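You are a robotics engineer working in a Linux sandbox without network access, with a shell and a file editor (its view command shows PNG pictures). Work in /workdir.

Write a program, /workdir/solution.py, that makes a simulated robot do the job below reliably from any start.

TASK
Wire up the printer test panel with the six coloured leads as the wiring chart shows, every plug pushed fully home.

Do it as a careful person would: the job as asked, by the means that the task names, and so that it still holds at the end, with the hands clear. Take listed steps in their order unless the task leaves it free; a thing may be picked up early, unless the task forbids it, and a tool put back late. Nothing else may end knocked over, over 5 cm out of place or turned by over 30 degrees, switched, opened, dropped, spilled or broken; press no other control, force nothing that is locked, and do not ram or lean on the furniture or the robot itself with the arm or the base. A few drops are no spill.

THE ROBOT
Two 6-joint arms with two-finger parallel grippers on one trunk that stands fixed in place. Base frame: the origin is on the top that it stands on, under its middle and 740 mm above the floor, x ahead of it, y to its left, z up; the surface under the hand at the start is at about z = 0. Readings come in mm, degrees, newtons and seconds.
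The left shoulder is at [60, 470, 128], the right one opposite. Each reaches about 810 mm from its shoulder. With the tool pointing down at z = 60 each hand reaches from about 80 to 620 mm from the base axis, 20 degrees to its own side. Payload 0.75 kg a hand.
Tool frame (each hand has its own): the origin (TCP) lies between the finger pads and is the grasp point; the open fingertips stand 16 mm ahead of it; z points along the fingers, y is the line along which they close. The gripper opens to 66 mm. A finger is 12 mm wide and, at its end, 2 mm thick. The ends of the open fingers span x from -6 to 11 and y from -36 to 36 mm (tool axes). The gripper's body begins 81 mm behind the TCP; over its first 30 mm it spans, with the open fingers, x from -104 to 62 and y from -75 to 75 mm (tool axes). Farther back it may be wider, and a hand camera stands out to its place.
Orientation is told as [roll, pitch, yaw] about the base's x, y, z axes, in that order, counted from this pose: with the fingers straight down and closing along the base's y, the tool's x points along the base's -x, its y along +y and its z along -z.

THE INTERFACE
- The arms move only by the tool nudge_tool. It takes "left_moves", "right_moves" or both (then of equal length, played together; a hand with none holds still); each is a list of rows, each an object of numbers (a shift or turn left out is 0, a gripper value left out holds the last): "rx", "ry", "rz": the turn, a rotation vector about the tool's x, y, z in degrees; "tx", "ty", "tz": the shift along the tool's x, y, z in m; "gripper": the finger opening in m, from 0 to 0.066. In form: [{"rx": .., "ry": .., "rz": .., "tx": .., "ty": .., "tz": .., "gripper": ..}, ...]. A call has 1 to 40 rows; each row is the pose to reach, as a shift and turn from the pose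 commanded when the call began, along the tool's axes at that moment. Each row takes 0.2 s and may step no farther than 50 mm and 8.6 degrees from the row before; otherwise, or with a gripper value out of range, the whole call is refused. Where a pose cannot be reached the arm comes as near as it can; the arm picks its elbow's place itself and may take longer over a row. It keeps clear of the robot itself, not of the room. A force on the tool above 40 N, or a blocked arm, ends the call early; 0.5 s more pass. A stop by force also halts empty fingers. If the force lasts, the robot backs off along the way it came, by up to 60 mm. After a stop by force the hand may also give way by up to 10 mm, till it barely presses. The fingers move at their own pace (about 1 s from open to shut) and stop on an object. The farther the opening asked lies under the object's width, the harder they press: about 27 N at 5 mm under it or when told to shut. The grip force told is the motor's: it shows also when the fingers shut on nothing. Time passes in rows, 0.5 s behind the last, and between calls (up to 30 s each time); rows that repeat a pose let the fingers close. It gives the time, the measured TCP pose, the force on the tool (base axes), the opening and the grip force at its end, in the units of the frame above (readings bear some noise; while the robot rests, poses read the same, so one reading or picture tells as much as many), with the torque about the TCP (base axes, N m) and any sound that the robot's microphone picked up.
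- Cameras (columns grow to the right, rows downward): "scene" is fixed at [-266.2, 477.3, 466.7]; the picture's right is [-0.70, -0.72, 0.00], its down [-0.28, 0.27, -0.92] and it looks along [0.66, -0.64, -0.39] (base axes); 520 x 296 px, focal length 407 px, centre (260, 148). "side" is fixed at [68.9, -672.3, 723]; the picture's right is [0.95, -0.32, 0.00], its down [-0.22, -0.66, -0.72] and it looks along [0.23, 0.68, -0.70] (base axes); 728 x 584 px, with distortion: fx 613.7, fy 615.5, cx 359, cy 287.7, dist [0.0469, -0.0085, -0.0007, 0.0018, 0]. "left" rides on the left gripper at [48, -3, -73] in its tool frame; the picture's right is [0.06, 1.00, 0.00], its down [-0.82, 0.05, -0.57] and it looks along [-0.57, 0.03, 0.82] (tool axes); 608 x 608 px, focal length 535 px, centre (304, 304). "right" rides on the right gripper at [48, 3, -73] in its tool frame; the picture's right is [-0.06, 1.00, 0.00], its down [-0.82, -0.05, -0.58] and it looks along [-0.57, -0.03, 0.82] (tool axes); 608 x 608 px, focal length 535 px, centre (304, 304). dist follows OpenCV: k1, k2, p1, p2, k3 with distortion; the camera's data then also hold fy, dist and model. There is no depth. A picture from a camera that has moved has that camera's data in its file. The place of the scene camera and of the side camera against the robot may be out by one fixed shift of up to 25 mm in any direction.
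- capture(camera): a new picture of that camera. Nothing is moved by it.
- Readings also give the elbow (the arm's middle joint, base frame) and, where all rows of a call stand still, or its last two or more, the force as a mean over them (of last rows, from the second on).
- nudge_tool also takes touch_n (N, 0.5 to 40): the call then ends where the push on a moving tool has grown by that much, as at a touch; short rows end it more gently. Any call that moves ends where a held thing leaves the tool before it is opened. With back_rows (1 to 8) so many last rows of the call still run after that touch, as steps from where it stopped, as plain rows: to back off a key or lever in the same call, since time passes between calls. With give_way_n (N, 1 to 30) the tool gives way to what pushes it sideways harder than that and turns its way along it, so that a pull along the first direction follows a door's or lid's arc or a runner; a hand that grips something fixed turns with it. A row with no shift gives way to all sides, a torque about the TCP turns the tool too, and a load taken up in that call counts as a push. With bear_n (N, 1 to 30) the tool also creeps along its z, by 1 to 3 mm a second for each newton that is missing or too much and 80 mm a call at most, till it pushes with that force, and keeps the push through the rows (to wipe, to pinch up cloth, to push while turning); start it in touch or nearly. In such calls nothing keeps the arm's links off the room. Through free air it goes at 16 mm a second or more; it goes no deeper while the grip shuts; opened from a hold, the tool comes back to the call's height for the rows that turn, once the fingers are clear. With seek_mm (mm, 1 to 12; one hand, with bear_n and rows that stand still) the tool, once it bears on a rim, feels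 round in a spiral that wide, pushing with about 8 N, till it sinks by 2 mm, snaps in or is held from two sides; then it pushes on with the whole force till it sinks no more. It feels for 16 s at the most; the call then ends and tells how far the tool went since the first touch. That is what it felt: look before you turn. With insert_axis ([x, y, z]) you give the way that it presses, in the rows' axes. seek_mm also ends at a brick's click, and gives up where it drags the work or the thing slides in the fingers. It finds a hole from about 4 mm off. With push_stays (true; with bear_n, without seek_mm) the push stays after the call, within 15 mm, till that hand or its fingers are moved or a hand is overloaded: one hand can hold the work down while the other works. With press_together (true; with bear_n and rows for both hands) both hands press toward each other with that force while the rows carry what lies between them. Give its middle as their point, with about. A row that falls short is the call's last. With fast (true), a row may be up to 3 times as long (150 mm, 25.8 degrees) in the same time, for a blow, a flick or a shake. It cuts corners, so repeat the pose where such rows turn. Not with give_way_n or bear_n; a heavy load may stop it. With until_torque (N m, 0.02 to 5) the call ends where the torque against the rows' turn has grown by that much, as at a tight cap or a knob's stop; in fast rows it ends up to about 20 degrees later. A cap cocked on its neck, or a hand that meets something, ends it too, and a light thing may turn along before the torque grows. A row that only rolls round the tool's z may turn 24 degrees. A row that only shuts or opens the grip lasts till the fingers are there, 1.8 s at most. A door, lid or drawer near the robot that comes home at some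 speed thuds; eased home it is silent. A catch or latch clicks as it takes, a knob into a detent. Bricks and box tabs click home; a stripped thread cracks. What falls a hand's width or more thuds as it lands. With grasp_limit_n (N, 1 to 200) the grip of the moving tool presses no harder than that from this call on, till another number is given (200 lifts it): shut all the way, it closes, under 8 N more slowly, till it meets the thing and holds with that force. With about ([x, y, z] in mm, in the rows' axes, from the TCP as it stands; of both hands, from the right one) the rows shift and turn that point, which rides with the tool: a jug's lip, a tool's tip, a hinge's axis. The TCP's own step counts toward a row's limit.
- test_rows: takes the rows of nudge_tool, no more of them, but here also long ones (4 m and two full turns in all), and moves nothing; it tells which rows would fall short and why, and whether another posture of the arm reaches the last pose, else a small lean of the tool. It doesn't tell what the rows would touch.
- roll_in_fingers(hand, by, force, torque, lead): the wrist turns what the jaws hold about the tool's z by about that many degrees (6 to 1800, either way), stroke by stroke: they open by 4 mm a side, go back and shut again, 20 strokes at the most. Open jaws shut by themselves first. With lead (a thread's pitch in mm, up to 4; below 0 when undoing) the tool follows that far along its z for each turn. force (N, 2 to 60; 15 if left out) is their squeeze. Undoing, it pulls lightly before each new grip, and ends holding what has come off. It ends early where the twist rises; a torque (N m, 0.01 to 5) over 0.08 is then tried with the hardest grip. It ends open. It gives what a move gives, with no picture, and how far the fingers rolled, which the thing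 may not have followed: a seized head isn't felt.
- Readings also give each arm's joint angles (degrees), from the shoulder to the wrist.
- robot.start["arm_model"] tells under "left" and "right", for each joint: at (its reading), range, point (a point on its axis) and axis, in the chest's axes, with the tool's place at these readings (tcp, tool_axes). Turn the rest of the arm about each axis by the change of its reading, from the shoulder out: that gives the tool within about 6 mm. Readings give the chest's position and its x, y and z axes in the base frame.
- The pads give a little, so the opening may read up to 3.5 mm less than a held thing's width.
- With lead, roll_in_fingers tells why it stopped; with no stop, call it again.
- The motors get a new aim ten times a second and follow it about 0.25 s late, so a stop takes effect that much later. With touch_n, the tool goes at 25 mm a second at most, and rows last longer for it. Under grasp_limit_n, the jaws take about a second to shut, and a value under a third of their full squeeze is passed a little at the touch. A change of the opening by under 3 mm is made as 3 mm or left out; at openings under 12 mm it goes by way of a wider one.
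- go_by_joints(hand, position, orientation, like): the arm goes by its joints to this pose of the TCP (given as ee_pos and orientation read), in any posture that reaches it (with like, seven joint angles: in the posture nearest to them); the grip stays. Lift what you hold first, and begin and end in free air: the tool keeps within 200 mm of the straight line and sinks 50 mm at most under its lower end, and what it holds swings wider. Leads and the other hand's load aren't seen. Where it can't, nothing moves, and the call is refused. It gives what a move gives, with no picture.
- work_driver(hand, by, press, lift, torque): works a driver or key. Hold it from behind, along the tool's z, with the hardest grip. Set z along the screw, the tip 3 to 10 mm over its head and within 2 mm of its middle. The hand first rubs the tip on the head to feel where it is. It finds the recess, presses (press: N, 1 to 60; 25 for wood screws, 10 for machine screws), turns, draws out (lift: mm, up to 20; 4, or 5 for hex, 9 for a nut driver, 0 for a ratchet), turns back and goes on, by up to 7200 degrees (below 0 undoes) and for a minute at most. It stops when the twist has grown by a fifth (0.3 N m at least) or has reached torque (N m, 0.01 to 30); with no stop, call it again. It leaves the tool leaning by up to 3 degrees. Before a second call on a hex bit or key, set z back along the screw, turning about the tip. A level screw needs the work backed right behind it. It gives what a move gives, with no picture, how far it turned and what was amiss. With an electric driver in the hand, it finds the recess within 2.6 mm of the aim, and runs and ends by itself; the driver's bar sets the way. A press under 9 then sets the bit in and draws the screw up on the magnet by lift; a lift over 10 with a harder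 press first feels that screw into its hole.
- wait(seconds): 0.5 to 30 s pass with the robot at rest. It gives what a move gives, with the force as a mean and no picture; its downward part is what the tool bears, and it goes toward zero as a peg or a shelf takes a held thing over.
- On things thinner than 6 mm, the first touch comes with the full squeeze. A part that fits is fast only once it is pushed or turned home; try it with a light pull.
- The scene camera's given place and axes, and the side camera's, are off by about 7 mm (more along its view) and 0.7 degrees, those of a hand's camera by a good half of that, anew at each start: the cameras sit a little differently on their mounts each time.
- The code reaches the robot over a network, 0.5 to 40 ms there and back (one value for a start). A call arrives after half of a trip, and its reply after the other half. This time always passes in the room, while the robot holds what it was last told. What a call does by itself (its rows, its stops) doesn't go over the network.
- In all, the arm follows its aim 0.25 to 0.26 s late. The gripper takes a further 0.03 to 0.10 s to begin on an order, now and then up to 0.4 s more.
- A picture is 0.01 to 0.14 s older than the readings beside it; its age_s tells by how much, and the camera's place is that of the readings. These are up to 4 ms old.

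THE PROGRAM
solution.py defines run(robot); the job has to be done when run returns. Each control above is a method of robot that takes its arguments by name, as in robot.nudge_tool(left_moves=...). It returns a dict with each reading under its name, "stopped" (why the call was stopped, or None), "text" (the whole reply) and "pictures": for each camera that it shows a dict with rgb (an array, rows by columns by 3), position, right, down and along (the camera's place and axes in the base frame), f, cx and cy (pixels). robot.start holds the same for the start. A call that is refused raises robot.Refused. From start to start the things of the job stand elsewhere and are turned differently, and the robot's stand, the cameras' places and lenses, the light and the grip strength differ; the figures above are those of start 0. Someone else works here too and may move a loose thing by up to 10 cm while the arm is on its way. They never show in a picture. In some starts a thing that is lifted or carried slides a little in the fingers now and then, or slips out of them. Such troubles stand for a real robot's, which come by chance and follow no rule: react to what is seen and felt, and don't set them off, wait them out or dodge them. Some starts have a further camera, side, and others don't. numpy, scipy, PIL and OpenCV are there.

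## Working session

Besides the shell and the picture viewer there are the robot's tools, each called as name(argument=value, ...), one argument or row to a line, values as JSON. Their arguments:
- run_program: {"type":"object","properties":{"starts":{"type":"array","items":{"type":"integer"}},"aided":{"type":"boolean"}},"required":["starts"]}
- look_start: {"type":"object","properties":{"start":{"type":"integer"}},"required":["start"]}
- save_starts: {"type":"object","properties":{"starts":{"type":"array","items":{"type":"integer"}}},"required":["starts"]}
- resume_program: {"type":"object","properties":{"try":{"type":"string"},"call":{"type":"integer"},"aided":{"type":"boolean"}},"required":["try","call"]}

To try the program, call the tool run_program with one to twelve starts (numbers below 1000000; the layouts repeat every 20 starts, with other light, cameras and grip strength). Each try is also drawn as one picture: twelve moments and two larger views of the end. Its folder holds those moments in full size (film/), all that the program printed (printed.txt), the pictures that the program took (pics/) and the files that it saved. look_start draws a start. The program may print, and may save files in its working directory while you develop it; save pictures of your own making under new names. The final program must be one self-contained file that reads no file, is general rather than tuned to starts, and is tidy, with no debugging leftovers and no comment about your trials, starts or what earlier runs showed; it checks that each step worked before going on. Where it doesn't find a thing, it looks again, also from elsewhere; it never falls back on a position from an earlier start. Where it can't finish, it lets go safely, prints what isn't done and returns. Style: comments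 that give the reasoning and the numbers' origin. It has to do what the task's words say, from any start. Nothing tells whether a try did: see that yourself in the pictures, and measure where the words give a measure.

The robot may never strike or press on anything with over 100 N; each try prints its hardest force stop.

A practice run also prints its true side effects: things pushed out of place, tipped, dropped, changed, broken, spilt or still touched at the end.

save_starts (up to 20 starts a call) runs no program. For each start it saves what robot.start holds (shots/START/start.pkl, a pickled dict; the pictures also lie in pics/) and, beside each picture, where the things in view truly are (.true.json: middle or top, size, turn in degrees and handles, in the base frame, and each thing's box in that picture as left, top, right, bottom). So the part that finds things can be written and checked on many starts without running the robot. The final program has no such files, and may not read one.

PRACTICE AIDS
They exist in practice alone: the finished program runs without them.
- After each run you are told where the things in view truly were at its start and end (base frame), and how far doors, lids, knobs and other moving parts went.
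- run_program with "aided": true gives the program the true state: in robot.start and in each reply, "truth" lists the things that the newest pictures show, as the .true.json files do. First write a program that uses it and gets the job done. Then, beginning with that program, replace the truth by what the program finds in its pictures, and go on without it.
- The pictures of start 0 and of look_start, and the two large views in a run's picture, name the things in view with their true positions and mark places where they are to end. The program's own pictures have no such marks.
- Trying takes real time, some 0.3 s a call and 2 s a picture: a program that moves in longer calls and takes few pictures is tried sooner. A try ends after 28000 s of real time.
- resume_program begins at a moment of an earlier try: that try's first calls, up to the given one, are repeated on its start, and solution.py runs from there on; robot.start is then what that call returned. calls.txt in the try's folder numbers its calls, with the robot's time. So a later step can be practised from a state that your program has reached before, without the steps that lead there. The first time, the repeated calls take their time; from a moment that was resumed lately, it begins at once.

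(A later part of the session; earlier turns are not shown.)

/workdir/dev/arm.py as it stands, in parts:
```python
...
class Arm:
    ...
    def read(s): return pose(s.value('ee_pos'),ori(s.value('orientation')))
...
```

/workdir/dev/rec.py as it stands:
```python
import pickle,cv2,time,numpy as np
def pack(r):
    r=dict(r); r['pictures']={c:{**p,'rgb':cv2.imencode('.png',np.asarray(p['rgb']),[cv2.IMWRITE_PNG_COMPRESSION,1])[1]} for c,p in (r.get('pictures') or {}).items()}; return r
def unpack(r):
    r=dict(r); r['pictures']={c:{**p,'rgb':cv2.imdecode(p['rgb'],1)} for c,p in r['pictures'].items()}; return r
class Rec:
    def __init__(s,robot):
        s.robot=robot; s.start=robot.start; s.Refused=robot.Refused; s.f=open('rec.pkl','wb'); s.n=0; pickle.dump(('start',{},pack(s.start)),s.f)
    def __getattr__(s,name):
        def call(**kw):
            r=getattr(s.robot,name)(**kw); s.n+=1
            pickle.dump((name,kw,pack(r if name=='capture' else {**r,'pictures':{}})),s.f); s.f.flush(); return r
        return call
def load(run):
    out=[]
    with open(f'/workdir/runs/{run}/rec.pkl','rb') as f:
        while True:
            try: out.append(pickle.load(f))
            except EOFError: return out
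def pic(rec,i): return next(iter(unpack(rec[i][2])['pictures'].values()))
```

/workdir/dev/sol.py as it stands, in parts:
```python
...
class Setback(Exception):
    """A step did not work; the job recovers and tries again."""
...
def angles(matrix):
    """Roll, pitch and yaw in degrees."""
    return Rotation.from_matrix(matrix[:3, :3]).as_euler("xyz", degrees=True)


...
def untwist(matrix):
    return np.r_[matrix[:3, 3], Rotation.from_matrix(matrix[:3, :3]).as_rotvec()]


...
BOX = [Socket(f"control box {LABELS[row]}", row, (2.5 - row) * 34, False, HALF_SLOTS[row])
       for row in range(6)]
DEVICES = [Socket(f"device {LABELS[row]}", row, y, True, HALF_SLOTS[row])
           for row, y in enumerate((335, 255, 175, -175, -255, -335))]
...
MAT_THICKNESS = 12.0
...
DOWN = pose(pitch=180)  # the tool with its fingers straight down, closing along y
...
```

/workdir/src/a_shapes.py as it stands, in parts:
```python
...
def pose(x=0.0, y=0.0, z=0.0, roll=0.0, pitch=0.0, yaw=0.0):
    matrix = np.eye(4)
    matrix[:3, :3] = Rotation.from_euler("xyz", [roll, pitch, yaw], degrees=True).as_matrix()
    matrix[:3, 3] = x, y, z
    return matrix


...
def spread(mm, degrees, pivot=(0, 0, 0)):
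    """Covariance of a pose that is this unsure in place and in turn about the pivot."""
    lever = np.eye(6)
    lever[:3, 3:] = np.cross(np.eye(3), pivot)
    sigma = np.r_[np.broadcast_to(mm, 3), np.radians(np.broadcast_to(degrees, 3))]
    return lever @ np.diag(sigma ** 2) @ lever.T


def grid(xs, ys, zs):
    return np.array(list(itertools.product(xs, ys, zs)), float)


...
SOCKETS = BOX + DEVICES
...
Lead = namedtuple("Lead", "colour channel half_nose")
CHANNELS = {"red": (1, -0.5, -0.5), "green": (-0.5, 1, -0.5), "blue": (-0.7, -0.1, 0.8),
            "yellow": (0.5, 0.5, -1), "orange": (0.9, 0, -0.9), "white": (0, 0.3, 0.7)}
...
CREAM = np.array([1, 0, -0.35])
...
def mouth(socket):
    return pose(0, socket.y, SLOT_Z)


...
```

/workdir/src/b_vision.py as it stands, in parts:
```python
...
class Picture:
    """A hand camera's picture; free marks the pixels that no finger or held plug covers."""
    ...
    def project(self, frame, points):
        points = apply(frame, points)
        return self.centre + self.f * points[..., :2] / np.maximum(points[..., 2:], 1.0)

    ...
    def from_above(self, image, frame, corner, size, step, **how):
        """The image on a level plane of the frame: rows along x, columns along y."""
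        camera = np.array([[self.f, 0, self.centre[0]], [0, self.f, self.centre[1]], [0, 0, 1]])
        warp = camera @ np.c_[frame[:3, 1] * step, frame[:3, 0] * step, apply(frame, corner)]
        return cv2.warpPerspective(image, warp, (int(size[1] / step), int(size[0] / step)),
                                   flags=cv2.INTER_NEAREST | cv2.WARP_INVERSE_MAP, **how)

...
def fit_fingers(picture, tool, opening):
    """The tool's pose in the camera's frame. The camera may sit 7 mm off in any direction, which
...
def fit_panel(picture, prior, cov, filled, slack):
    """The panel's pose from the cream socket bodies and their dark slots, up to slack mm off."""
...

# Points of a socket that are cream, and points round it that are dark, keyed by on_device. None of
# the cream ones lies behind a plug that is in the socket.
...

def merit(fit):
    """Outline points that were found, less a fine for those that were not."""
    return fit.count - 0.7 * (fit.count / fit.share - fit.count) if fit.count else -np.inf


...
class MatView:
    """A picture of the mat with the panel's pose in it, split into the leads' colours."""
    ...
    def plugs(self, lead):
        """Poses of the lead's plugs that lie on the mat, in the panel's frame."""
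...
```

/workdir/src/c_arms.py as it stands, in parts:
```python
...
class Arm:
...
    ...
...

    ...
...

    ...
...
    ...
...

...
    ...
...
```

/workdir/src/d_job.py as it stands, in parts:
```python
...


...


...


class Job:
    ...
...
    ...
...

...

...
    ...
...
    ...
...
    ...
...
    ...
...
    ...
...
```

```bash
        # The hand cameras stand on their heads: the chart's top row is the picture's lowest.
        rows = {colour: np.flatnonzero(masks[colour][::-1, column] * on_paper[::-1, column])
                for colour in HUES}
        if any(len(found) < 2 or np.ptp(found) > 16 for found in rows.values()):
            continue
        order = sorted(rows, key=lambda colour: rows[colour].mean())
        gaps = np.diff([rows[colour].mean() for colour in order])
        order.insert(gaps.argmax() + 1 if gaps.max() > 1.5 * np.median(gaps) else 5, "white")
        votes.append(tuple(order))
    return max(set(votes), key=votes.count) if len(votes) >= 5 else None


E
cat > c_arms.py <<'E'
# --------------------------------------------------------------------------------------- arms

JOINTS = [0, 1, 3, 4, 5, 6]  # of the seven that are listed, the third never turns
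# The hand cameras' stated places and turns (rotation vectors) in the tool frame.
MOUNTS = {"left": (48.0, -2.9, -73.0, -0.4895, -0.4612, 1.4597),
          "right": (47.7, 3.0, -72.7, -0.4687, -0.4977, 1.5744)}
# From the waist to the last wrist joint: how far friction keeps each joint short of its command
# (degrees), and its stiffness (N m a degree), as the joint and force readings give them.
FRICTION = np.radians([0.33, 0.65, 0.65, 0.2, 0.17, 0.3])
STIFFNESS = np.degrees([1.25, 6.0, 5.5, 1.2, 2.2, 0.5])
# By the arm model, upper arm and forearm together and the distance from the wrist to the TCP.
ARM_LENGTH, HAND_LENGTH = 606.0, 200.0


class Chain:
    """An arm's kinematics in the base frame, from the robot's own arm model."""

    def __init__(self, model, chest):
        self.rest = np.radians(model["at"])[JOINTS]
        self.points = np.array(model["point"])[JOINTS] + chest
        self.axes = np.array(model["axis"])[JOINTS]
        self.axes /= norm(self.axes, axis=1)[:, None]
        self.low, self.high = np.radians(model["range"])[JOINTS].T
        turn = Rotation.from_matrix(np.transpose(model["tool_axes"])).as_rotvec()
        self.tool = twist(np.r_[np.add(model["tcp"], chest), turn])

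    def forward(self, joints):
        """The tool's pose and Jacobian."""
        turns = Rotation.from_rotvec(self.axes * (joints - self.rest)[:, None]).as_matrix()
        frame, axes, points = np.eye(4), [], []
        for axis, point, turn in zip(self.axes, self.points, turns):
            axes.append(frame[:3, :3] @ axis)
            points.append(apply(frame, point))
            frame[:3, 3] += frame[:3, :3] @ (point - turn @ point)
            frame[:3, :3] = frame[:3, :3] @ turn
        frame = frame @ self.tool
        return frame, np.c_[np.cross(axes, frame[:3, 3] - points), axes].T

    def inverse(self, target, joints):
        """Joint angles near the given ones that reach the target, and the miss in mm."""
        scale = np.array([1, 1, 1, 200, 200, 200])
        for _ in range(40):
            frame, jacobian = self.forward(joints)
            turn = Rotation.from_matrix(target[:3, :3] @ frame[:3, :3].T).as_rotvec()
            error = scale * np.r_[target[:3, 3] - frame[:3, 3], turn]
            if np.abs(error).max() < 0.01:
                break
            jacobian = jacobian * scale[:, None]
            step = np.linalg.solve(jacobian.T @ jacobian + 4 * np.eye(6), jacobian.T @ error)
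            joints = np.clip(joints + step * min(1, 0.35 / np.abs(step).max()), self.low, self.high)
        return joints, np.abs(error).max()


class Rig:
    """Both arms and the panel's pose in the base frame, with one covariance for a Kalman filter.

    Its 30 states are, for each arm, six joint offsets and the camera's mount, then the panel.
    """

    def __init__(self, robot):
        self.robot, self.reply = robot, robot.start
        # Only where to look first: on the table ahead, where the hands work at ease.
        self.panel = pose(400, -30, MAT_THICKNESS)
        arm = np.r_[np.radians([2, 1.5, 1.5, 3.5, 2.5, 3.5]), 0.5, 0.5, 0.8, np.radians([0.3] * 3)]
        self.cov = np.diag(np.r_[arm, arm, 80, 80, 0.7, np.radians([0.1, 0.1, 8])] ** 2)
        self.arms = Arm(self, "left"), Arm(self, "right")

    def doubt_panel(self, mm, degrees):
        self.cov[24:, 24:] += spread((mm, mm, 0), (0, 0, degrees))

    def other(self, arm):
        return self.arms[arm is self.arms[0]]


class Arm:
    """One arm and its camera. Poses are in the panel's frame, unless they are called read or aim."""

    def __init__(self, rig, side):
        self.rig, self.side = rig, side
        self.sign = 1 if side == "left" else -1
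        self.states = np.r_[np.arange(12) + (0 if side == "left" else 12), 24:30]
        self.chain = Chain(rig.reply["arm_model"][side], np.array(rig.reply["chest position"]))
        self.offsets = np.zeros(6)  # true joint angles less the read ones
        self.mount = twist(np.array(MOUNTS[side]))
        self.aim, self.aim_known = self.read_pose(), True  # rows count from the last command
        # For each joint, what a command must add: a constant, and friction the way it last went.
        self.drag = np.c_[np.zeros(6), FRICTION]
        self.drag_cov = np.tile(np.diag(np.radians([0.4, 0.15]) ** 2), (6, 1, 1))
        self.way = np.zeros(6)
        self.lead = self.held = None  # the lead in the fingers, its plug's pose in the tool frame

    def reading(self, name):
        return np.array(self.rig.reply[f"{self.side}_{name}"], float)

    def read_pose(self):
        return pose(*self.reading("ee_pos"), *self.reading("orientation")) @ DOWN

    def joints(self):
        """The read pose has finer figures than the read joint angles."""
        return self.chain.inverse(self.read_pose(), np.radians(self.reading("joint angles"))[JOINTS])[0]

    def tool(self):
        return inv(self.rig.panel) @ self.chain.forward(self.joints() + self.offsets)[0]

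    def spare_reach(self, tool):
        """How much farther the wrist could go from the shoulder."""
        wrist = apply(self.rig.panel @ tool, (0, 0, -HAND_LENGTH))
        return ARM_LENGTH - norm(wrist - self.chain.points[1])

    def send(self, aims, opening=None):
        """Commands the aims, in calls of 40 rows within a row's limits of 50 mm and 8.6 degrees."""
        aims = subdivide(self.aim, aims, 47, 8.3)
        for first in range(0, len(aims), 40):
            rows = []
            for aim in aims[first:first + 40]:
                step = untwist(inv(self.aim) @ aim)
                values = np.r_[step[:3] / 1000, np.degrees(step[3:])].tolist()
                rows.append(dict(zip(("tx", "ty", "tz", "rx", "ry", "rz"), values)))
                if opening is not None:
                    rows[-1]["gripper"] = opening / 1000
            self.rig.reply = self.rig.robot.nudge_tool(**{f"{self.side}_moves": rows})
            self.aim = aim
            if self.rig.reply["stopped"]:
                self.aim, self.aim_known = self.read_pose(), False
                raise Setback(f"the {self.side} arm was stopped: {self.rig.reply['stopped']}")

    def grip(self, opening):
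        self.send([self.aim], opening)

    def command(self, joints, way, force=(0, 0, 0)):
        """The aim that brings the joints to these readings and has the tool push with the force."""
        jacobian = self.chain.forward(joints)[1]
        # Beyond 380 mm from the shoulder the arm sags, and its weight adds to the friction.
        stretch = max(0, abs(jacobian[2, 1]) - 380) / 200
        sag = stretch * np.radians([0, -0.6 + 0.2 * way[1], 0.3, 0, 0, 0])
        give = jacobian[:3].T @ self.rig.panel[:3, :3] @ force / 1000 / STIFFNESS
        return self.chain.forward(joints + self.drag[:, 0] + self.drag[:, 1] * way + sag + give)[0]

    def move(self, *stops, step=30, opening=None, force=None):
        """Takes the tool through the stops at step mm a row, easing into the last one.

        Each joint's command leads by its friction. In free air (no force given), what is still
        missing at the end refines that lead.
        """
        joints = start = turned = self.joints()
        poses = [self.tool()] + subdivide(self.tool(), stops, step, 6.5)
        poses[-1:] = [between(poses[-2], poses[-1], share) for share in (0.55, 0.85, 1)]
        aims = []
        for target in poses[1:]:
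            joints = self.chain.inverse(self.rig.panel @ target, joints + self.offsets)[0] - self.offsets
            moving = np.abs(joints - turned) > np.radians(0.06)
            self.way = np.where(moving, np.sign(joints - turned), self.way)
            turned = np.where(moving, joints, turned)
            aims.append(self.command(joints, self.way, (0, 0, 0) if force is None else force))
        self.send(aims, opening)
        if force is None:
            self.learn_drag(joints - self.joints(), np.abs(self.joints() - start))

    def learn_drag(self, missing, travel):
        for drag, cov, way, short, far in zip(self.drag, self.drag_cov, self.way, missing, travel):
            cov[0, 0] += min(np.radians(0.3), 0.03 * far + np.radians(0.04)) ** 2
            # A joint that has stuck tells nothing, unless it should have moved.
            if abs(short) < np.radians(1.2) and (far > np.radians(0.15) or short * way > np.radians(0.1)):
                slope = np.array([1, way])
                gain = cov @ slope / (slope @ cov @ slope + np.radians(0.15) ** 2)
                drag += gain * short
                cov -= np.outer(gain, slope @ cov)

    def relax(self):
        """Takes any push off the tool, so that the hand does not jump when it lets go."""
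        self.way = np.zeros(6)
        self.send([self.command(self.joints(), self.way)])

    def capture(self):
        return Picture(self.rig.robot.capture(camera=self.side)["pictures"][self.side])

    def look(self):
        picture = self.capture()
        for side in (1, -1):
            corners = finger_corners(self.reading("grip_width"), side)
            far, tip, near = np.split(picture.project(inv(self.mount), corners), (1, 4))
            far, near = tip[0] + 4 * (far - tip[0]), tip[2] + 8 * (near - tip[2])
            picture.hide(np.r_[far, tip, near, [[near[0, 0], 2000], [far[0, 0], 2000]]])
        return picture

    def expect_panel(self):
        """The panel in the camera's frame, its slopes by the filter's states, and the noise."""
        joints = self.joints() + self.offsets

        def seen(change):
            camera = self.chain.forward(joints + change[:6])[0] @ self.mount @ twist(change[6:12])
            return inv(camera) @ self.rig.panel @ twist(change[12:])

        panel, slopes = seen(np.zeros(18)), np.zeros((6, 30))
        slopes[:, self.states] = np.transpose([untwist(inv(panel) @ seen(change)) / 1e-4
                                               for change in 1e-4 * np.eye(18)])
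        # Constant offsets explain the hand's pose only to about 1 mm and a third of a degree.
        return panel, slopes, spread(0.9, 0.35, apply(inv(panel), (0, 0, 120)))

    def learn(self, fit):
        """An iterated Kalman update by a fit of the panel in this arm's picture."""
        rig, total = self.rig, np.zeros(30)
        for _ in range(3):
            panel, slopes, noise = self.expect_panel()
            gain = rig.cov @ slopes.T @ inv(slopes @ rig.cov @ slopes.T + noise + fit.cov)
            change = gain @ (untwist(inv(panel) @ fit.pose) + slopes @ total) - total
            total += change
            for arm in rig.arms:
                arm.offsets = arm.offsets + change[arm.states[:6]]
                arm.mount = arm.mount @ twist(change[arm.states[6:12]])
            rig.panel = rig.panel @ twist(change[24:])
        rig.cov = rig.cov - gain @ slopes @ rig.cov


E
cat > d_job.py <<'E'
# ---------------------------------------------------------------------------------------- job

# The hand leans back over the cord: that keeps its body off the box, lets the camera see into the
# slot and adds reach. The fingertips (3.5, 0, 16 in the tool frame) take the plug 2 mm behind its
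# middle and stay 2 mm above the mat.
LEAN = 25


def grasp(lean=LEAN, shift=0):
    """The tool in the frame of the plug that it takes."""
    return pose(shift - 2, 0, -0.3, pitch=-lean) @ DOWN @ pose(-3.5, 0, -16)


def lookout(x, y):
    """A tool pose whose picture spans the mat round (x, y) and the sockets behind it."""
    back = np.clip(x - 88, -230, -140)
    return pose(back, y, 175, pitch=11 + 0.15 * (back + 140)) @ DOWN


def level(plug):
    return pose(*plug[:3, 3], yaw=np.degrees(np.arctan2(plug[1, 0], plug[0, 0])))


def note(*things):
    pass


def show(matrix):
    return np.r_[matrix[:3, 3], angles(matrix)].round(1)


class Job:
    def __init__(self, robot):
        self.rig = Rig(robot)
        self.leads = []   # by the chart's rows
        self.filled = []  # sockets with a plug in them
        self.loose = {}   # for each colour, where its loose plugs were last seen
        self.parked = set()

    # Finding the way about

    def sight(self, arm, picture):
        """The panel's pose in the picture if it is about where it is expected, else None."""
        expected, slopes, noise = arm.expect_panel()
        fit = fit_panel(picture, expected, 4 * (slopes @ self.rig.cov @ slopes.T + noise), self.filled, 4.5)
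        ahead = apply(inv(expected), (0, 0, 120))
        jump = norm(apply(fit.pose, ahead) - (0, 0, 120))
        note("  sight", arm.side, fit.count, round(fit.share, 2), "jump", round(jump, 1))
        if fit.count < 25 or fit.share < 0.6 or jump > 8:
            return None
        arm.learn(fit)
        return fit.pose

    def search(self, arm, picture):
        """Looks for the panel afresh. A row of like sockets also fits one place on, so the best
        fit has to stand out from those that lie elsewhere."""
        fits = search_panel(picture, arm.expect_panel()[0], self.filled)
        best = fits[0]
        rivals = [merit(fit) for fit in fits if norm((inv(best.pose) @ fit.pose)[:3, 3]) > 20]
        note("  search", arm.side, [round(max(merit(f), -999)) for f in fits], round(best.share, 2))
        if best.count < 80 or best.share < 0.7 or merit(best) < 1.15 * max(rivals, default=0):
            return None
        arm.learn(best)
        return best.pose

    def park(self, arm):
        """Off to its own side, from where its camera keeps the panel in view."""
        if arm not in self.parked:
            arm.move(pose(-140, 250 * arm.sign, 190, pitch=10) @ DOWN, opening=66)
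            self.parked.add(arm)

    def engage(self, arm):
        self.park(self.rig.other(arm))
        self.parked.discard(arm)

    def set_up(self):
        for arm in self.rig.arms:
            self.park(arm)
        for arm in self.rig.arms:
            self.engage(arm)
            arm.move(lookout(-60, 110 * arm.sign))
            self.find_mount(arm)
            for y in (110, 0, 250):
                arm.move(lookout(-60, y * arm.sign), opening=66)
                self.search(arm, arm.look())
                note(show(self.rig.panel), np.degrees(arm.offsets).round(2))
            if not self.leads:
                self.find_leads(arm)

    def find_mount(self, arm):
        """Places the camera against the fingers, as the mean of three good fits of their outline."""
        fits = []
        for opening in (66, 45, 24, 56, 34, 16):
            arm.grip(opening)
            fits.append(fit_fingers(arm.capture(), inv(arm.mount), arm.reading("grip_width")))
            note("  mount", opening, round(fits[-1].share, 2), show(inv(fits[-1].pose)))
            if sum(fit.share > 0.7 for fit in fits) == 3:
                break
        fits = sorted(fits, key=merit)[-3:]
        arm.mount = arm.mount @ twist(np.median([untwist(inv(fit.pose @ arm.mount)) for fit in fits], 0))

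    def find_leads(self, arm):
        for y in (20, 80, -40):
            arm.move(pose(-90, y * arm.sign, 200, pitch=-35) @ DOWN)
            colours = read_chart(arm.look())
            if colours:
                self.leads = [Lead(colour, CHANNELS[colour], half - 0.6)
                              for colour, half in zip(colours, HALF_SLOTS)]
                print("Chart:", ", ".join(f"{a} {b}" for a, b in zip(LABELS, colours)))
                return

    def survey(self, arm, x, y):
        self.engage(arm)
        arm.move(lookout(x, y), opening=66)
        picture = arm.look()
        panel = self.sight(arm, picture)
        if panel is None:
            raise Setback("the panel is not where it was")
        return MatView(picture, panel)

    # Handling one plug

    def pick(self, arm, lead, plug, opening=30, shift=0):
        """Comes down on the plug, seeing it anew on the way, and lifts it."""
        hold = grasp(LEAN, shift)
        for height, step in ((35, 30), (9, 10)):
            arm.move(pose(z=height) @ level(plug) @ hold, step=step, opening=opening)
            picture = arm.look()
            self.sight(arm, picture)
            camera = arm.tool() @ arm.mount
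            fit = fit_plug(picture, lead, inv(camera) @ plug, spread((3, 3, 1.5), (4, 4, 6)), 4)
            plug = camera @ fit.pose
            note("  close", height, show(plug), fit.count, round(fit.share, 2), "tool", show(inv(level(plug)) @ arm.tool() @ inv(hold)))
            if fit.share < 0.5:
                raise Setback(f"the {lead.colour} plug is not where it was")
        arm.move(level(plug) @ hold, step=4)
        note("  down", show(inv(level(plug)) @ arm.tool() @ inv(hold)))
        arm.lead, arm.held = lead, inv(arm.tool()) @ plug
        arm.grip(0)
        note("  grip", arm.reading("grip_width"))
        arm.held[1, 3] = 0
        arm.move(pose(z=40) @ arm.tool(), step=15)
        self.inspect(arm)

    def inspect(self, arm, nose=True):
        """A picture in which the held plug is fitted anew, since it may slide, and then masked."""
        picture, prior = arm.look(), inv(arm.mount) @ arm.held
        fit = fit_plug(picture, arm.lead, prior, spread(0.5, 1.5), 1, nose, held=True)
        if fit.share < 0.7:
            wide = fit_plug(picture, arm.lead, prior, spread((3, 1, 3), (3, 10, 3)), 4, nose, held=True)
            fit = max(fit, wide, key=merit)
        note("  held", show(grasp() @ arm.mount @ fit.pose), fit.count, round(fit.share, 2), arm.reading("grip_width"))
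        if fit.share < 0.4 or arm.reading("grip_width") < 12:
            raise Setback(f"the {arm.lead.colour} plug is not in the fingers")
        arm.held = arm.mount @ fit.pose
        pixels = picture.project(fit.pose, np.r_[BODY, nose_corners(arm.lead)])
        picture.hide(cv2.convexHull(np.float32(pixels))[:, 0])
        return picture

    def gauge(self, arm, socket, nose=True):
        """Where the plug's tip is against the socket's mouth, and what turns a pose in the panel's
        frame into the one to ask of the arm, whose model is still a little off."""
        panel = self.sight(arm, self.inspect(arm, nose))
        if panel is None:
            raise Setback(f"{socket.name} is not where it was")
        tool = inv(arm.mount @ panel)
        tip = inv(mouth(socket)) @ tool @ arm.held @ pose(TIP)
        note("TIP", show(tip), "F", arm.reading("ft_force"))
        return tip[:3, 3], arm.tool() @ inv(tool)

    def insert(self, arm, socket):
        def at(depth, rise=0):
            return fix @ pose(z=rise) @ plugged(socket, depth) @ inv(arm.held)

        fix = np.eye(4)
        arm.move(at(-35, 30), at(-25, 12))
        _, fix = self.gauge(arm, socket)
        arm.move(at(-13), step=6)
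        _, fix = self.gauge(arm, socket)
        for _ in range(4):
            arm.move(at(-4), step=3)
            tip, fix = self.gauge(arm, socket)
            arm.move(at(3), step=2, force=(0, 0, 0))
            tip, fix = self.gauge(arm, socket, nose=False)
            if tip[0] < 1.5:
                arm.move(at(4), step=2, force=(4, 0, 0))
                tip, fix = self.gauge(arm, socket, nose=False)
            if tip[0] > 1.5:
                break
            arm.move(at(-10), step=4)
            _, fix = self.gauge(arm, socket)
        else:
            raise Setback(f"the plug does not enter {socket.name}")
        for force in (6, 12, 18, 24, 30):
            arm.move(at(NOSE), step=2, force=(force, 0, 0))
            self.rig.doubt_panel(0.5, 0.05)
            tip, fix = self.gauge(arm, socket, nose=False)
            if force >= 18 and tip[0] > NOSE - 0.6:
                break
        arm.relax()
        self.filled.append(socket)
        self.release(arm, 24)
        self.depth(arm, socket)

    def release(self, arm, opening):
        arm.grip(opening)
        arm.lead = arm.held = None
        arm.move(pose(-3, 0, 15) @ arm.tool(), pose(-10, 0, 40) @ arm.tool(), step=12)

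    def depth(self, arm, socket):
        picture = arm.look()
        panel = self.sight(arm, picture)
        if panel is None:
            raise Setback(f"{socket.name} is not where it was")
        fit = fit_plug(picture, self.leads[socket.row], panel @ plugged(socket), spread((3, 0.3, 0.3), 1.5), 2, nose=False)
        note("SEATED", socket.name, show(inv(panel @ mouth(socket)) @ fit.pose @ pose(TIP)), fit.count, round(fit.share, 2))

    def lay(self, arm, place):
        arm.move(pose(z=45) @ place @ inv(arm.held), pose(z=10) @ place @ inv(arm.held))
        self.inspect(arm)
        arm.move(pose(z=0.5) @ place @ inv(arm.held), step=5)
        self.release(arm, 26)


def run(robot):
    pass
E
cat > /workdir/dev/build.sh <<'E'
#!/bin/bash
cd /workdir/src && cat a_shapes.py b_vision.py c_arms.py d_job.py > /workdir/dev/sol.py
E
chmod +x /workdir/dev/build.sh; /workdir/dev/build.sh
cat > /tmp/s1.py <<'E'
import sys,time; sys.path.insert(0,'/workdir/dev')
from rec import *; from sol import *
np.set_printoptions(precision=2,suppress=True,linewidth=200)
r=load('005_start4')
for i,side in((5,'left'),(7,'left'),(9,'left'),(11,'left'),(15,'right'),(17,'right'),(19,'right')):
    v=Picture(pic(r,i)); w=r[i-1][2][side+'_grip_width']; T=inv(twist(np.array(MOUNTS[side]))); t=time.time()
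    f=fit_fingers(v,T,w); print(w,f.share,show(inv(f.pose)),time.time()-t,read_chart(v))
rig=Rig(type('R',(),dict(start=r[0][2])))
for a in rig.arms: print(a.chain.points, a.chain.tool[:3,3], np.degrees(a.chain.low),np.degrees(a.chain.high), show(a.read_pose()), show(a.chain.forward(a.joints())[0]))
for i,a in((9,rig.arms[0]),(11,rig.arms[0]),(19,rig.arms[1]),(21,rig.arms[1])):
    rig.reply=r[i-1][2]; v=Picture(pic(r,i)); a.capture=lambda:v; a.look(); t=time.time()
    F=search_panel(v,a.expect_panel()[0],[]); print([round(max(merit(f),-999)) for f in F],time.time()-t); a.learn(F[0]); print(show(rig.panel))
    m=MatView(v,F[0].pose)
    for c in CHANNELS: t=time.time(); print(c,[show(p) for p in m.plugs(Lead(c,CHANNELS[c],3.5 if c in('white','orange') else 5.5))],round(time.time()-t,2))
import sol,arm as old
print(np.allclose(spread(1,1,(1,2,3)),old.about((1,2,3))@old.spread(1,1)@old.about((1,2,3)).T))
E
python3 /tmp/s1.py
```

```text
66.0 0.9285714285714286 [ 45.1 -10.7 -71.1 -34.9  -0.   86.3] 0.34995484352111816 ('red', 'green', 'blue', 'yellow', 'white', 'orange')
24.4 0.9027777777777778 [ 44.9 -10.8 -70.7 -34.8   0.1  86.2] 0.18713092803955078 None
66.0 0.9444444444444444 [ 45.2 -10.9 -71.3 -34.9   0.   86.2] 0.18998217582702637 None
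66.0 0.9761904761904762 [ 45.1 -10.9 -71.3 -34.9   0.1  86.2] 0.19411730766296387 None
66.0 0.9159663865546218 [ 41.9   0.7 -68.1 -35.4  -0.4  93.7] 0.17844557762145996 ('red', 'green', 'blue', 'yellow', 'white', 'orange')
23.6 0.9027777777777778 [ 41.6   0.9 -67.5 -35.3  -0.5  93.8] 0.1812000274658203 ('red', 'green', 'blue', 'yellow', 'white', 'orange')
66.0 0.975 [ 41.8   0.9 -68.3 -35.3  -0.5  93.7] 0.1826164722442627 None
[[ 60.  470.2  80. ]
 [ 60.  470.2 128. ]
 [150.4 354.1 396.2]
 [272.7 197.3 417.6]
 [333.8 118.9 428.2]
 [332.2 120.9 323.5]] [330.9 122.6 228.6] [-175. -104.    2. -175. -105. -175.] [175.  70. 178. 175. 126. 175.] [331.1 122.4 228.8 178.9  -0.8 179.7] [331.1 122.4 228.8 178.9  -0.8 179.7]
[[  60.  -469.8   80. ]
 [  60.  -469.8  128. ]
 [ 123.8 -393.3  417.2]
 [ 249.6 -242.2  453.8]
 [ 312.5 -166.7  472.1]
 [ 311.1 -168.3  367.4]] [ 309.8 -169.8  272.4] [-175. -104.    2. -175. -105. -175.] [175.  70. 178. 175. 126. 175.] [ 309.9 -169.9  272.5 -179.1   -0.8 -179.7] [ 309.9 -169.9  272.5 -179.1   -0.8 -179.7]
[122, 122, 31, -104, -120, -141, -157, -157] 0.4214508533477783
[ 385.5 -161.7   12.    -0.    -0.    -1. ]
red [array([-62.1, 295. ,   5. ,   0.2,  -0.9,  -0.1]), array([-62.2, 236.9,   5.1,  -0.7,  -1.2,  -0.1])] 0.06
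green [array([-62. , 170.2,   4.8, -10.6,  -0.4,  -0.3])] 0.03
blue [] 0.01
yellow [] 0.01
orange [] 0.01
white [] 0.01
[239, 159, 159, 158, 40, 17, -73, -116] 0.43825340270996094
[1002.4  601.3   11.3    0.1   -0.2   49.6]
red [array([-62. , 214.8,   4.9,  -1.9,  -0.5,  -0.2])] 0.03
green [] 0.01
blue [array([-62. , 281.2,   5. ,   3.3,  -0.7,   0.2]), array([-62. , 339.1,   5.1,  -0.1,  -1. ,  -0.4])] 0.06
yellow [] 0.01
orange [] 0.01
white [] 0.01
[-999, -999, -999, -999, -999, -999, -999, -999] 0.3093607425689697
[986.3 569.1  11.2   0.1  -0.2  46.6]
red [] 0.0
green [] 0.0
blue [] 0.0
yellow [] 0.0
orange [] 0.0
white [] 0.0
[-999, -999, -999, -999, -999, -999, -999, -999] 0.4492626190185547
[969.7 539.4  11.1   0.1  -0.2  43.5]
red [] 0.01
green [] 0.01
blue [] 0.01
yellow [] 0.01
orange [] 0.01
white [] 0.01
True
```

```bash
cd /workdir/src && python3 - <<'E'
s=open('b_vision.py').read()
a=s.index('# Points of a socket that are cream'); b=s.index('def merit')
s=s[:a]+'''def socket_template(on_device, filled):
    """Points of a socket that are cream, none of them behind its plug, and dark points round it."""
    if on_device:
        cream = np.r_[grid((0,), (-10, 0, 10), (28,)), grid((2,), (-11, 11), (31.7,))]
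        low = grid((0,), (-10.5, 10.5), (5, 20))
        dark = np.r_[grid((-4,), (-18, 18), (0,)), grid((0,), (-27, 27), (12, 24))]
    else:
        cream = grid((0,), (-8, -4, 0, 4, 8), (25.8,))
        low = np.r_[grid((0,), (-8.6, 8.6), (20,)), grid((0,), (-8, 8), (13.5,))]
        dark = np.r_[grid((0,), (-14, 14), (13, 20, 26)), grid((0,), (-12, 12), (7,))]
    return (cream if filled else np.r_[cream, low]), dark


def search_panel(picture, guess, filled):
    """Fits of the panel within 130 x 170 mm and 16 degrees of the guess, the best first."""
    corner, size = np.array([-190, -510, 0]), (380, 1020)
    light = np.log(np.maximum(picture.rgb @ CREAM, 0) + 12)
    light = np.where(picture.free > 0, light, np.nan).astype(np.float32)
    likeness = {}
    for kind in {(socket.on_device, socket in filled) for socket in SOCKETS}:
        cream, dark = (np.array([picture.from_above(light, guess, corner + point, size, 1.0,
                                                    borderValue=np.nan) for point in points])
                       for points in socket_template(*kind))
        known = (np.isnan(cream).sum(0) <= 1) & (np.isnan(dark).sum(0) <= 3)
        cream, dark = np.sort(np.nan_to_num(cream), 0), np.sort(np.nan_to_num(dark), 0)
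        contrast = known * np.clip(cream[1:3].mean(0) - dark[-3:-1].mean(0), 0, 1)
        widened = cv2.dilate(cv2.GaussianBlur(contrast, (0, 0), 1.2), np.ones((9, 9)))
        # A place in view that is no socket counts against a pose that puts one there.
        likeness[kind] = (cv2.GaussianBlur(widened, (0, 0), 2)
                          - 0.2 * cv2.erode(known.astype(np.float32), np.ones((9, 9))))
    x, y = np.mgrid[-130:131:2, -170:171:2]
    yaws = np.radians(np.arange(-16, 17))

    def votes(socket, yaw):
        rows = np.round(x - socket.y * np.sin(yaw) - corner[0]).astype(int)
        columns = np.round(y + socket.y * np.cos(yaw) - corner[1]).astype(int)
        return likeness[socket.on_device, socket in filled][np.clip(rows, 0, size[0] - 1), columns]

    score = np.array([sum(votes(socket, yaw) for socket in SOCKETS) for yaw in yaws])
    fits = []
    for _ in range(8):
        turn, i, j = np.unravel_index(score.argmax(), score.shape)
        start = guess @ pose(x[i, j], y[i, j], yaw=np.degrees(yaws[turn]))
        score[:, np.hypot((x - x[i, j]) / 3, y - y[i, j]) < 14] = -9
        cov = spread((15, 15, 8), (3.5, 3.5, 6), inv(start)[:3, 3])
        fits.append(fit_panel(picture, start, cov, filled, 6))
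    return sorted(fits, key=merit, reverse=True)


'''+s[b:]
open('b_vision.py','w').write(s)
s=open('d_job.py').read()
s=s.replace('''        fits = search_panel(picture, arm.expect_panel()[0], self.filled)
        best = fits[0]
''','''        fits = search_panel(picture, arm.expect_panel()[0], self.filled)
        # Even such a fit gives the camera's true tilt, so a second search from it is sharper.
        fits += search_panel(picture, fits[0].pose, self.filled)
        best = max(fits, key=merit)
''')
open('d_job.py','w').write(s)
E
/workdir/dev/build.sh
cat > /tmp/s1.py <<'E'
import sys,time,pickle; sys.path.insert(0,'/workdir/dev')
from rec import *; from sol import *; import sol
sol.note=print
np.set_printoptions(precision=2,suppress=True,linewidth=200)
r=load('005_start4')
job=Job(type('R',(),dict(start=r[0][2]))); rig=job.rig
for i,a in((9,rig.arms[0]),(11,rig.arms[0]),(19,rig.arms[1]),(21,rig.arms[1])):
    rig.reply=r[i-1][2]; v=Picture(pic(r,i)); a.capture=lambda:v; a.mount=inv(fit_fingers(v,inv(a.mount),66).pose); a.look(); t=time.time()
    T=job.search(a,v); print(show(rig.panel))
    m=MatView(v,T)
    for c in CHANNELS: t=time.time(); print('   ',c,[show(p) for p in m.plugs(Lead(c,CHANNELS[c],3.5 if c in('white','orange') else 5.5))],round(time.time()-t,2))
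for s in range(20):
    st=pickle.load(open(f'/workdir/shots/{s}/start.pkl','rb')); job=Job(type('R',(),dict(start=st)))
    for a in job.rig.arms:
        v=Picture(st['pictures'][a.side]); a.capture=lambda:v; f=fit_fingers(v,inv(a.mount),66); a.mount=inv(f.pose); a.look(); print(s,round(f.share,2),end=''); job.search(a,v)
    print('      ',show(job.rig.panel))
E
python3 /tmp/s1.py
```

```text
  search left [124, -13, -46, -49, -51, -74, -117, -118, 120, 21, -25, -60, -60, -84, -94, -149] 0.7
[400. -30.  12.   0.   0.   0.]Traceback (most recent call last):
  File "/tmp/s1.py", line 10, in <module>
    m=MatView(v,T)
  File "/workdir/dev/sol.py", line 400, in __init__
    points = points[picture.shows(panel, points)]
                    ~~~~~~~~~~~~~^^^^^^^^^^^^^^^
  File "/workdir/dev/sol.py", line 175, in shows
    pixels = self.project(frame, points)
  File "/workdir/dev/sol.py", line 161, in project
    points = apply(frame, points)
  File "/workdir/dev/sol.py", line 48, in apply
    return np.asarray(points, float) @ matrix[:3, :3].T + matrix[:3, 3]
                                       ~~~~~~^^^^^^^^
TypeError: 'NoneType' object is not subscriptable
```

```bash
cd /workdir/src && cat > /tmp/s1.py <<'E'
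import sys,time,pickle; sys.path.insert(0,'/workdir/dev')
from rec import *; from sol import *; import sol
sol.note=print
np.set_printoptions(precision=2,suppress=True,linewidth=200)
r=load('005_start4')
job=Job(type('R',(),dict(start=r[0][2]))); rig=job.rig
i,a=9,rig.arms[0]
rig.reply=r[i-1][2]; v=Picture(pic(r,i)); a.capture=lambda:v; a.mount=inv(fit_fingers(v,inv(a.mount),66).pose); a.look(); t=time.time()
G=a.expect_panel()[0]
F=search_panel(v,G,[]); 
for f in F: print(f.count,round(f.share,2),show(inv(G)@f.pose))
im=v.rgb.clip(0,255).astype(np.uint8).copy(); im[v.free==0]//=2
for T,c in((G,(255,0,0)),(F[0].pose,(0,255,0))):
    for s in SOCKETS: cv2.circle(im,tuple(int(x) for x in v.project(T,mouth(s)[:3,3])),3,c,-1)
cv2.imwrite('/workdir/tmp/a.png',im[::-1,::-1,::-1])
E
python3 /tmp/s1.py
```

```text
177 0.7 [  12.4 -148.3   10.1   -0.5   -5.3   -2.1]
98 0.38 [  52.2 -148.3   16.4   -1.6   -2.6    4.8]
75 0.3 [ -31.3 -139.6    1.3   -0.3   -1.4  -13.4]
76 0.3 [  75.3 -146.    18.8   -2.    -2.     8.7]
95 0.31 [ -1.8 -65.3  19.4  -2.7  -1.4  -9. ]
78 0.26 [-13.4 -60.9   0.4  -1.1  -1.  -14.3]
80 0.22 [ 29.2  30.4  -1.4   0.9  -0.8 -11.9]
67 0.2 [ 51.4 -67.5   4.9  -0.9   1.   -0.2]
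```

View /workdir/tmp/a.png

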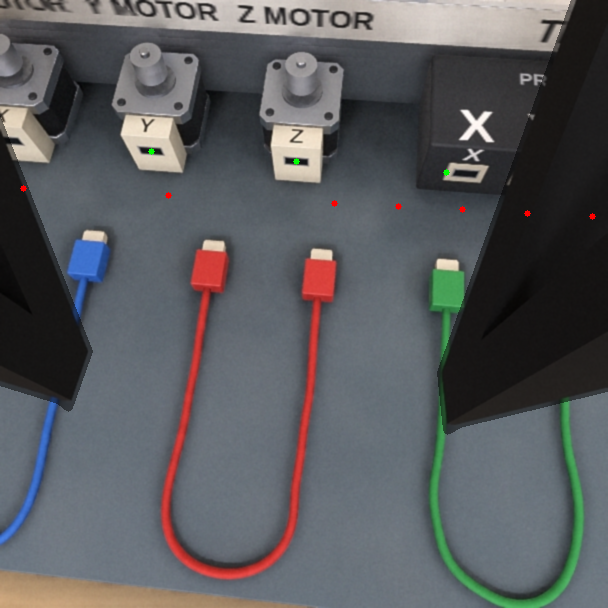

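```bash
cd /workdir/src && python3 - <<'E'
s=open('b_vision.py').read()
s=s.replace('''def search_panel(picture, guess, filled):
    """Fits of the panel within 130 x 170 mm and 16 degrees of the guess, the best first."""''','''def search_panel(picture, guess, filled, degrees):
    """Fits of the panel within 130 x 170 mm and so many degrees of the guess, the best first."""''')
s=s.replace("np.radians(np.arange(-16, 17))","np.radians(np.arange(-degrees, degrees + 1))")
open('b_vision.py','w').write(s)
s=open('d_job.py').read()
s=s.replace("arm.expect_panel()[0], self.filled)\n        # Even","arm.expect_panel()[0], self.filled, 18)\n        # Even").replace("fits[0].pose, self.filled)","fits[0].pose, self.filled, 1)").replace("gives the camera's true tilt, so","gives the true tilt and heading, so")
open('d_job.py','w').write(s)
E
/workdir/dev/build.sh
cat > /tmp/s1.py <<'E'
import sys,time,pickle; sys.path.insert(0,'/workdir/dev')
from rec import *; from sol import *; import sol
sol.note=print
np.set_printoptions(precision=2,suppress=True,linewidth=200)
r=load('005_start4')
job=Job(type('R',(),dict(start=r[0][2]))); rig=job.rig
for i,a in((9,rig.arms[0]),(11,rig.arms[0]),(19,rig.arms[1]),(21,rig.arms[1])):
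    rig.reply=r[i-1][2]; v=Picture(pic(r,i)); a.capture=lambda:v; a.mount=inv(fit_fingers(v,inv(a.mount),66).pose); a.look(); t=time.time()
    T=job.search(a,v); print(show(rig.panel))
    m=MatView(v,T)
    for c in CHANNELS:
        P=m.plugs(Lead(c,CHANNELS[c],3.5 if c in('white','orange') else 5.5))
        if P: print('   ',c,*[show(p) for p in P])
for s in range(20):
    st=pickle.load(open(f'/workdir/shots/{s}/start.pkl','rb')); job=Job(type('R',(),dict(start=st)))
    for a in job.rig.arms:
        v=Picture(st['pictures'][a.side]); a.capture=lambda:v; f=fit_fingers(v,inv(a.mount),66); a.mount=inv(f.pose); a.look(); print(s,round(f.share,2),end=''); job.search(a,v)
    print('      ',show(job.rig.panel))
E
python3 /tmp/s1.py
```

```text
  search left [124, -13, -46, -49, -51, -74, -117, -118, 269, -16, -27, -27, -29, -30, -68, -138] 1.0
[385.7 -89.5  12.   -0.   -0.   -1.1]
    red [-62.1 215.    5.    0.4  -0.7  -0.1] [-62.1 156.9   5.1  -0.6  -1.   -0.1]
    green [-62.   90.2   4.7 -10.5  -0.2   0. ]
    blue [-62.  281.    5.    0.3  -0.7  -0.5]
  search left [239, 98, -11, -16, -19, -86, -106, -120, 239, 159, 114, -14, -15, -34, -78, -110] 0.98
[384.6 -89.7  12.   -0.   -0.   -1.2]
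    red [-62.  214.8   4.9  -1.8  -0.5  -0.1]
    blue [-62.  339.1   5.   -0.2  -0.9  -0.4] [-62.  281.2   5.    3.3  -0.7   0.2]
  search right [347, 121, 116, -1, -76, -80, -81, -113, 347, 123, 116, 82, 56, 34, -40, -57] 1.0
[409.4 -75.6  12.   -0.   -0.    1.5]
    orange [ -62.6 -214.4    5.1    0.1   -0.8   -0.3] [ -62.5 -156.9    4.9   -4.6   -0.7   -0.6]
    white [-62.5 -90.8   4.9   1.2  -1.2  -0.2] [-62.5 -33.3   5.   -0.4  -1.3  -0.2]
  search right [242, 66, 34, 32, 2, -5, -47, -54, 242, 147, 86, 70, -36, -39, -48, -193] 1.0
[407.5 -75.3  12.    0.    0.    1.1]
    yellow [ -62.3 -338.8    5.     0.9   -2.9    0.9] [ -62.2 -281.1    4.9   -1.8   -3.     0.2]
    orange [ -62.2 -157.3    5.1   -1.3   -1.6   -0.5] [ -62.2 -214.9    5.     2.    -0.8    0.1]
0 0.8  search left [46, 15, 4, -5, -12, -47, -81, -125, 49, 14, 13, -24, -26, -31, -57, -64] 0.6
0 0.81  search right [281, 122, 122, 66, 35, 12, -31, -41, 281, 122, 121, 80, 67, 37, 4, -38] 1.0
       [406.6 -78.1  12.    0.    0.    4. ]
1 0.76  search left [271, 22, 18, -20, -30, -38, -43, -86, 271, 116, 52, -16, -43, -60, -95, -216] 1.0
1 0.74  search right [249, 113, 82, 47, 26, -28, -48, -49, 249, 114, 81, 56, 49, 27, -1, -45] 0.99
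       [414.3 -77.6  12.    0.    0.    1.1]
2 0.5  search left [304, 107, 6, -33, -56, -64, -69, -113, 304, 78, -50, -52, -54, -54, -123, -168] 0.98
2 0.43  search right [262, 117, 82, 46, 23, -78, -88, -141, 263, 107, 77, 47, 21, 8, -42, -84] 0.9
       [395.3 -74.4  12.   -0.    0.    2.9]
3 0.73  search left [126, 37, 7, 4, -49, -60, -61, -100, 228, 126, 69, 3, -27, -70, -72, -141] 1.0
3 0.49  search right [275, 110, 76, 14, -71, -81, -87, -91, 275, 93, 86, 24, 17, -51, -53, -189] 0.98
       [383.9 -80.2  12.    0.   -0.    0.7]
4 0.94  search left [140, 38, 16, -36, -59, -67, -70, -75, 140, 9, -16, -24, -29, -34, -36, -115] 0.99
4 0.82  search right [209, 106, 97, 47, 43, -3, -15, -50, 209, 107, 98, 48, 47, 44, -10, -42] 1.0
       [ 438.8 -118.7   12.1   -0.     0.     0.7]
5 0.8  search left [173, 48, 42, 34, 32, 21, -24, -27, 172, 107, 60, 57, -5, -20, -29, -36] 0.99
5 0.89  search right [191, 162, 129, 95, 81, 58, 4, -14, 193, 164, 131, 96, 83, 58, 6, -15] 0.99
       [416.9  23.   12.   -0.    0.    2.9]
6 0.81  search left [138, 35, 30, -13, -22, -28, -28, -55, 172, 138, 62, 44, -20, -33, -97, -128] 0.97
6 0.91  search right [157, 50, 47, 10, -17, -18, -28, -40, 158, 49, 45, 43, 18, 18, 7, -17] 0.99
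       [401.2 -82.9  12.   -0.   -0.    0.2]
7 0.99  search left [-19, -41, -58, -81, -85, -88, -100, -120, -11, -17, -18, -55, -55, -57, -99, -147] 0.27
7 0.59  search right [324, 162, 101, 86, 13, -32, -35, -58, 324, 162, 127, 85, 30, 27, -24, -25] 1.0
       [391.8  21.   12.   -0.   -0.    1.1]
8 0.83  search left [202, 100, 15, -52, -54, -59, -77, -131, 201, 95, 17, 9, -13, -15, -91, -105] 1.0
8 0.8  search right [189, 93, 82, 54, 26, -9, -29, -42, 189, 89, 79, 50, 28, 16, -25, -53] 0.99
       [413.2 -83.2  12.    0.    0.   -0.5]
9 0.91  search left [189, 100, 5, -8, -12, -38, -62, -130, 189, -1, -12, -12, -41, -59, -136, -181] 0.99
9 0.93  search right [212, 134, 111, 67, 64, -24, -38, -77, 212, 134, 111, 67, 65, 12, -54, -77] 1.0
       [421.  -75.7  12.    0.    0.   -0.2]
10 0.78  search left [199, 55, 37, 5, -13, -34, -49, -79, 94, 59, 47, 36, -28, -39, -125, -999] 0.96
10 0.83  search right [212, 87, 79, 33, 22, -11, -11, -61, 212, 94, 79, 67, 32, 32, 7, -58] 0.97
       [408.9 -78.5  12.   -0.   -0.    1.1]
11 0.77  search left [217, -6, -11, -18, -18, -24, -28, -36, 217, 4, -20, -66, -79, -109, -153, -212] 1.0
11 0.81  search right [311, 143, 132, 70, -37, -46, -56, -78, 310, 143, 132, 65, 36, -7, -38, -78] 0.99
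       [364.8  18.2  12.    0.   -0.   -0.8]
12 0.87  search left [167, 88, 19, 18, 0, -37, -64, -74, 167, 16, 10, -16, -50, -64, -72, -75] 1.0
12 0.89  search right [239, 109, 82, 44, 10, -8, -64, -102, 239, 83, 76, 35, 6, 0, -4, -33] 1.0
       [410.3 -78.8  12.    0.    0.    0.3]
13 0.7  search left [261, 27, 25, 1, -26, -57, -70, -94, 261, 124, 69, -10, -45, -52, -69, -171] 1.0
13 0.48  search right [235, 124, -54, -68, -69, -74, -95, -100, 233, 87, 62, 40, 20, -5, -46, -89] 0.85
       [386.1 -85.3  12.    0.   -0.   -1.7]
14 0.41  search left [74, 44, 38, 8, 5, -33, -47, -63, 167, 151, 19, -18, -23, -39, -40, -129] 0.84
14 0.71  search right [193, 68, 36, 13, 7, -31, -38, -39, 196, 61, 36, 23, 7, 0, -16, -31] 0.99
       [420.9 -80.7  12.    0.    0.    0.4]
15 0.81  search left [36, 14, 9, 8, -3, -32, -38, -82, 38, -7, -68, -75, -86, -98, -160, -166] 0.52
15 0.84  search right [214, 188, 147, 131, 89, 73, -16, -23, 214, 188, 148, 131, 89, 72, -14, -19] 1.0
       [400. -30.  12.   0.   0.   0.]
16 0.81  search left [38, 35, 6, 3, -18, -43, -61, -64, 66, 35, 25, -23, -45, -55, -87, -124] 0.96
16 0.52  search right [331, 157, 113, 87, 43, -40, -64, -137, 331, 157, 119, 116, 94, 32, 20, -72] 0.99
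       [382.6 -33.4  12.   -0.    0.   -1.8]
17 0.53  search left [265, -21, -33, -43, -54, -78, -94, -113, 265, 52, -38, -41, -53, -65, -66, -99] 0.98
17 0.88  search right [215, 123, 114, 69, 58, 3, -8, -10, 214, 125, 117, 69, 54, 50, 14, 8] 1.0
       [404.7  20.1  12.   -0.   -0.   -1.3]
18 0.79  search left [293, 45, 23, -11, -43, -47, -56, -70, 290, 120, 53, -6, -31, -52, -70, -79] 1.0
18 0.92  search right [214, 149, 123, 78, 65, 22, -17, -119, 214, 149, 127, 80, 65, 39, 22, -46] 1.0
       [404.3 -75.5  12.   -0.    0.   -1.1]
19 0.52  search left [297, 117, 15, -69, -78, -96, -99, -110, 297, 68, -22, -33, -44, -46, -90, -133] 1.0
19 0.73  search right [360, 172, 160, 133, 103, 71, 4, -68, 358, 181, 162, 131, 91, 70, 2, -1] 0.99
       [378.  -77.5  12.   -0.    0.    1.3]
```

```bash
cd /workdir/src && python3 - <<'E'
s=open('c_arms.py').read()
s=s.replace('''        arm = np.r_[np.radians([2, 1.5, 1.5, 3.5, 2.5, 3.5]), 0.5, 0.5, 0.8, np.radians([0.3] * 3)]
        self.cov = np.diag(np.r_[arm, arm, 80, 80, 0.7, np.radians([0.1, 0.1, 8])] ** 2)
        self.arms = Arm(self, "left"), Arm(self, "right")
''','''        self.arms = Arm(self, "left"), Arm(self, "right")
        self.doubt_everything()

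    def doubt_everything(self):
        """Joints read a few degrees off, the fingers have placed the cameras, the mat is level."""
        arm = np.r_[np.radians([2, 1.5, 1.5, 3.5, 2.5, 3.5]), 0.4, 0.4, 0.5, np.radians([0.3] * 3)]
        self.cov = np.diag(np.r_[arm, arm, 80, 80, 0.7, np.radians([0.1, 0.1, 8])] ** 2)
        self.panel = pose(*self.panel[:2, 3], MAT_THICKNESS, yaw=angles(self.panel)[2])
        for arm in self.arms:
            arm.offsets = np.zeros(6)
''')
s=s.replace('''    def learn(self, fit):''','''    def surprise(self, fit):
        """By how many standard deviations a fit of the panel differs from what is expected."""
        panel, slopes, noise = self.expect_panel()
        error = untwist(inv(panel) @ fit.pose)
        return np.sqrt(error @ inv(slopes @ self.rig.cov @ slopes.T + noise + fit.cov) @ error)

    def learn(self, fit):''')
open('c_arms.py','w').write(s)
s=open('d_job.py').read()
s=s.replace('''    def search(self, arm, picture):''','''    def search(self, arm):''').replace('''        fits = search_panel(picture, arm.exp''','''        picture = arm.look()
        fits = search_panel(picture, arm.exp''')
s=s.replace('''            return None
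        arm.learn(best)
        return best.pose
''','''            return None
        return best
''')
a=s.index('    def set_up'); b=s.index('    def find_mount')
s=s[:a]+'''    def set_up(self):
        for arm in self.rig.arms:
            self.park(arm)
            self.find_mount(arm)
        for _ in range(3):
            self.rig.doubt_everything()
            if all(self.calibrate(arm) for arm in self.rig.arms):
                break
        else:
            raise Setback("the panel is not found")
        for arm in self.rig.arms[::-1]:
            if not self.leads:
                self.engage(arm)
                self.find_leads(arm)

    def calibrate(self, arm):
        """Learns the arm's offsets and the panel's pose from three views that have to agree."""
        self.engage(arm)
        agreed = 0
        for y in (250, 120, 10, 180, 60):
            arm.move(lookout(-60, y * arm.sign), opening=66)
            fit = self.search(arm)
            if fit:
                note("  surprise", round(arm.surprise(fit), 1))
                if arm.surprise(fit) > 8:
                    return False
                arm.learn(fit)
                note(show(self.rig.panel), np.degrees(arm.offsets).round(2))
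                agreed += 1
            if agreed == 3:
                return True
        return False

'''+s[b:]
open('d_job.py','w').write(s)
E
/workdir/dev/build.sh
cat > /workdir/dev/harness.py <<'E'
import sys,pickle,numpy as np,traceback
from rec import *
import sol
np.set_printoptions(precision=2,suppress=True,linewidth=220)
def attach(robot):
    r=Rec(robot); f=open('log.txt','w')
    def note(*a): print(r.n,*a,file=f,flush=True)
    sol.note=note; return r
class Done(BaseException): pass
class Replay:
    class Refused(Exception): pass
    def __init__(s,run,upto=None):
        s.rec=load(run); s.start=unpack(s.rec[0][2]); s.n=0; s.upto=upto or len(s.rec)-1
    def __getattr__(s,name):
        def call(**kw):
            if s.n>=s.upto: raise Done()
            s.n+=1; nm,k,r=s.rec[s.n]
            if nm!=name: print('DIVERGED at',s.n,nm,name); raise Done()
            return unpack(r)
        return call
E
cat > /workdir/solution.py <<'E'
import sys; sys.path.insert(0,'/workdir/dev')
import harness, sol
from sol import *
def run(robot):
    robot=harness.attach(robot); job=Job(robot); job.set_up(); note=sol.note
    L,R=job.rig.arms
    steps=[(L,BOX[1],33),(L,DEVICES[1],91),(L,BOX[0],157),(L,DEVICES[0],215),(L,BOX[2],281),(L,DEVICES[2],320),
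           (R,BOX[4],-33),(R,DEVICES[4],-91),(R,BOX[5],-157),(R,BOX[3],-281),(R,DEVICES[3],-320),(R,DEVICES[5],-215)]
    for arm,s,y in steps:
        lead=job.leads[s.row]
        try:
            v=job.survey(arm,-62,y); P=v.plugs(lead); note('STEP',s.name,lead.colour,*[show(p) for p in P])
            if not P: continue
            p=min(P,key=lambda p:abs(p[1,3]-y))
            job.pick(arm,lead,p); job.insert(arm,s)
        except Setback as e:
            note('SETBACK',e); print(s.name,e); arm.grip(30); arm.lead=None; arm.move(pose(-10,0,60)@arm.tool())
        arm.move(pose(-170,200*arm.sign,300,pitch=15)@DOWN,opening=66); arm.capture(); note('OVERVIEW')
    for a in (L,R): job.park(a)
E
```

```text
(no output)
```

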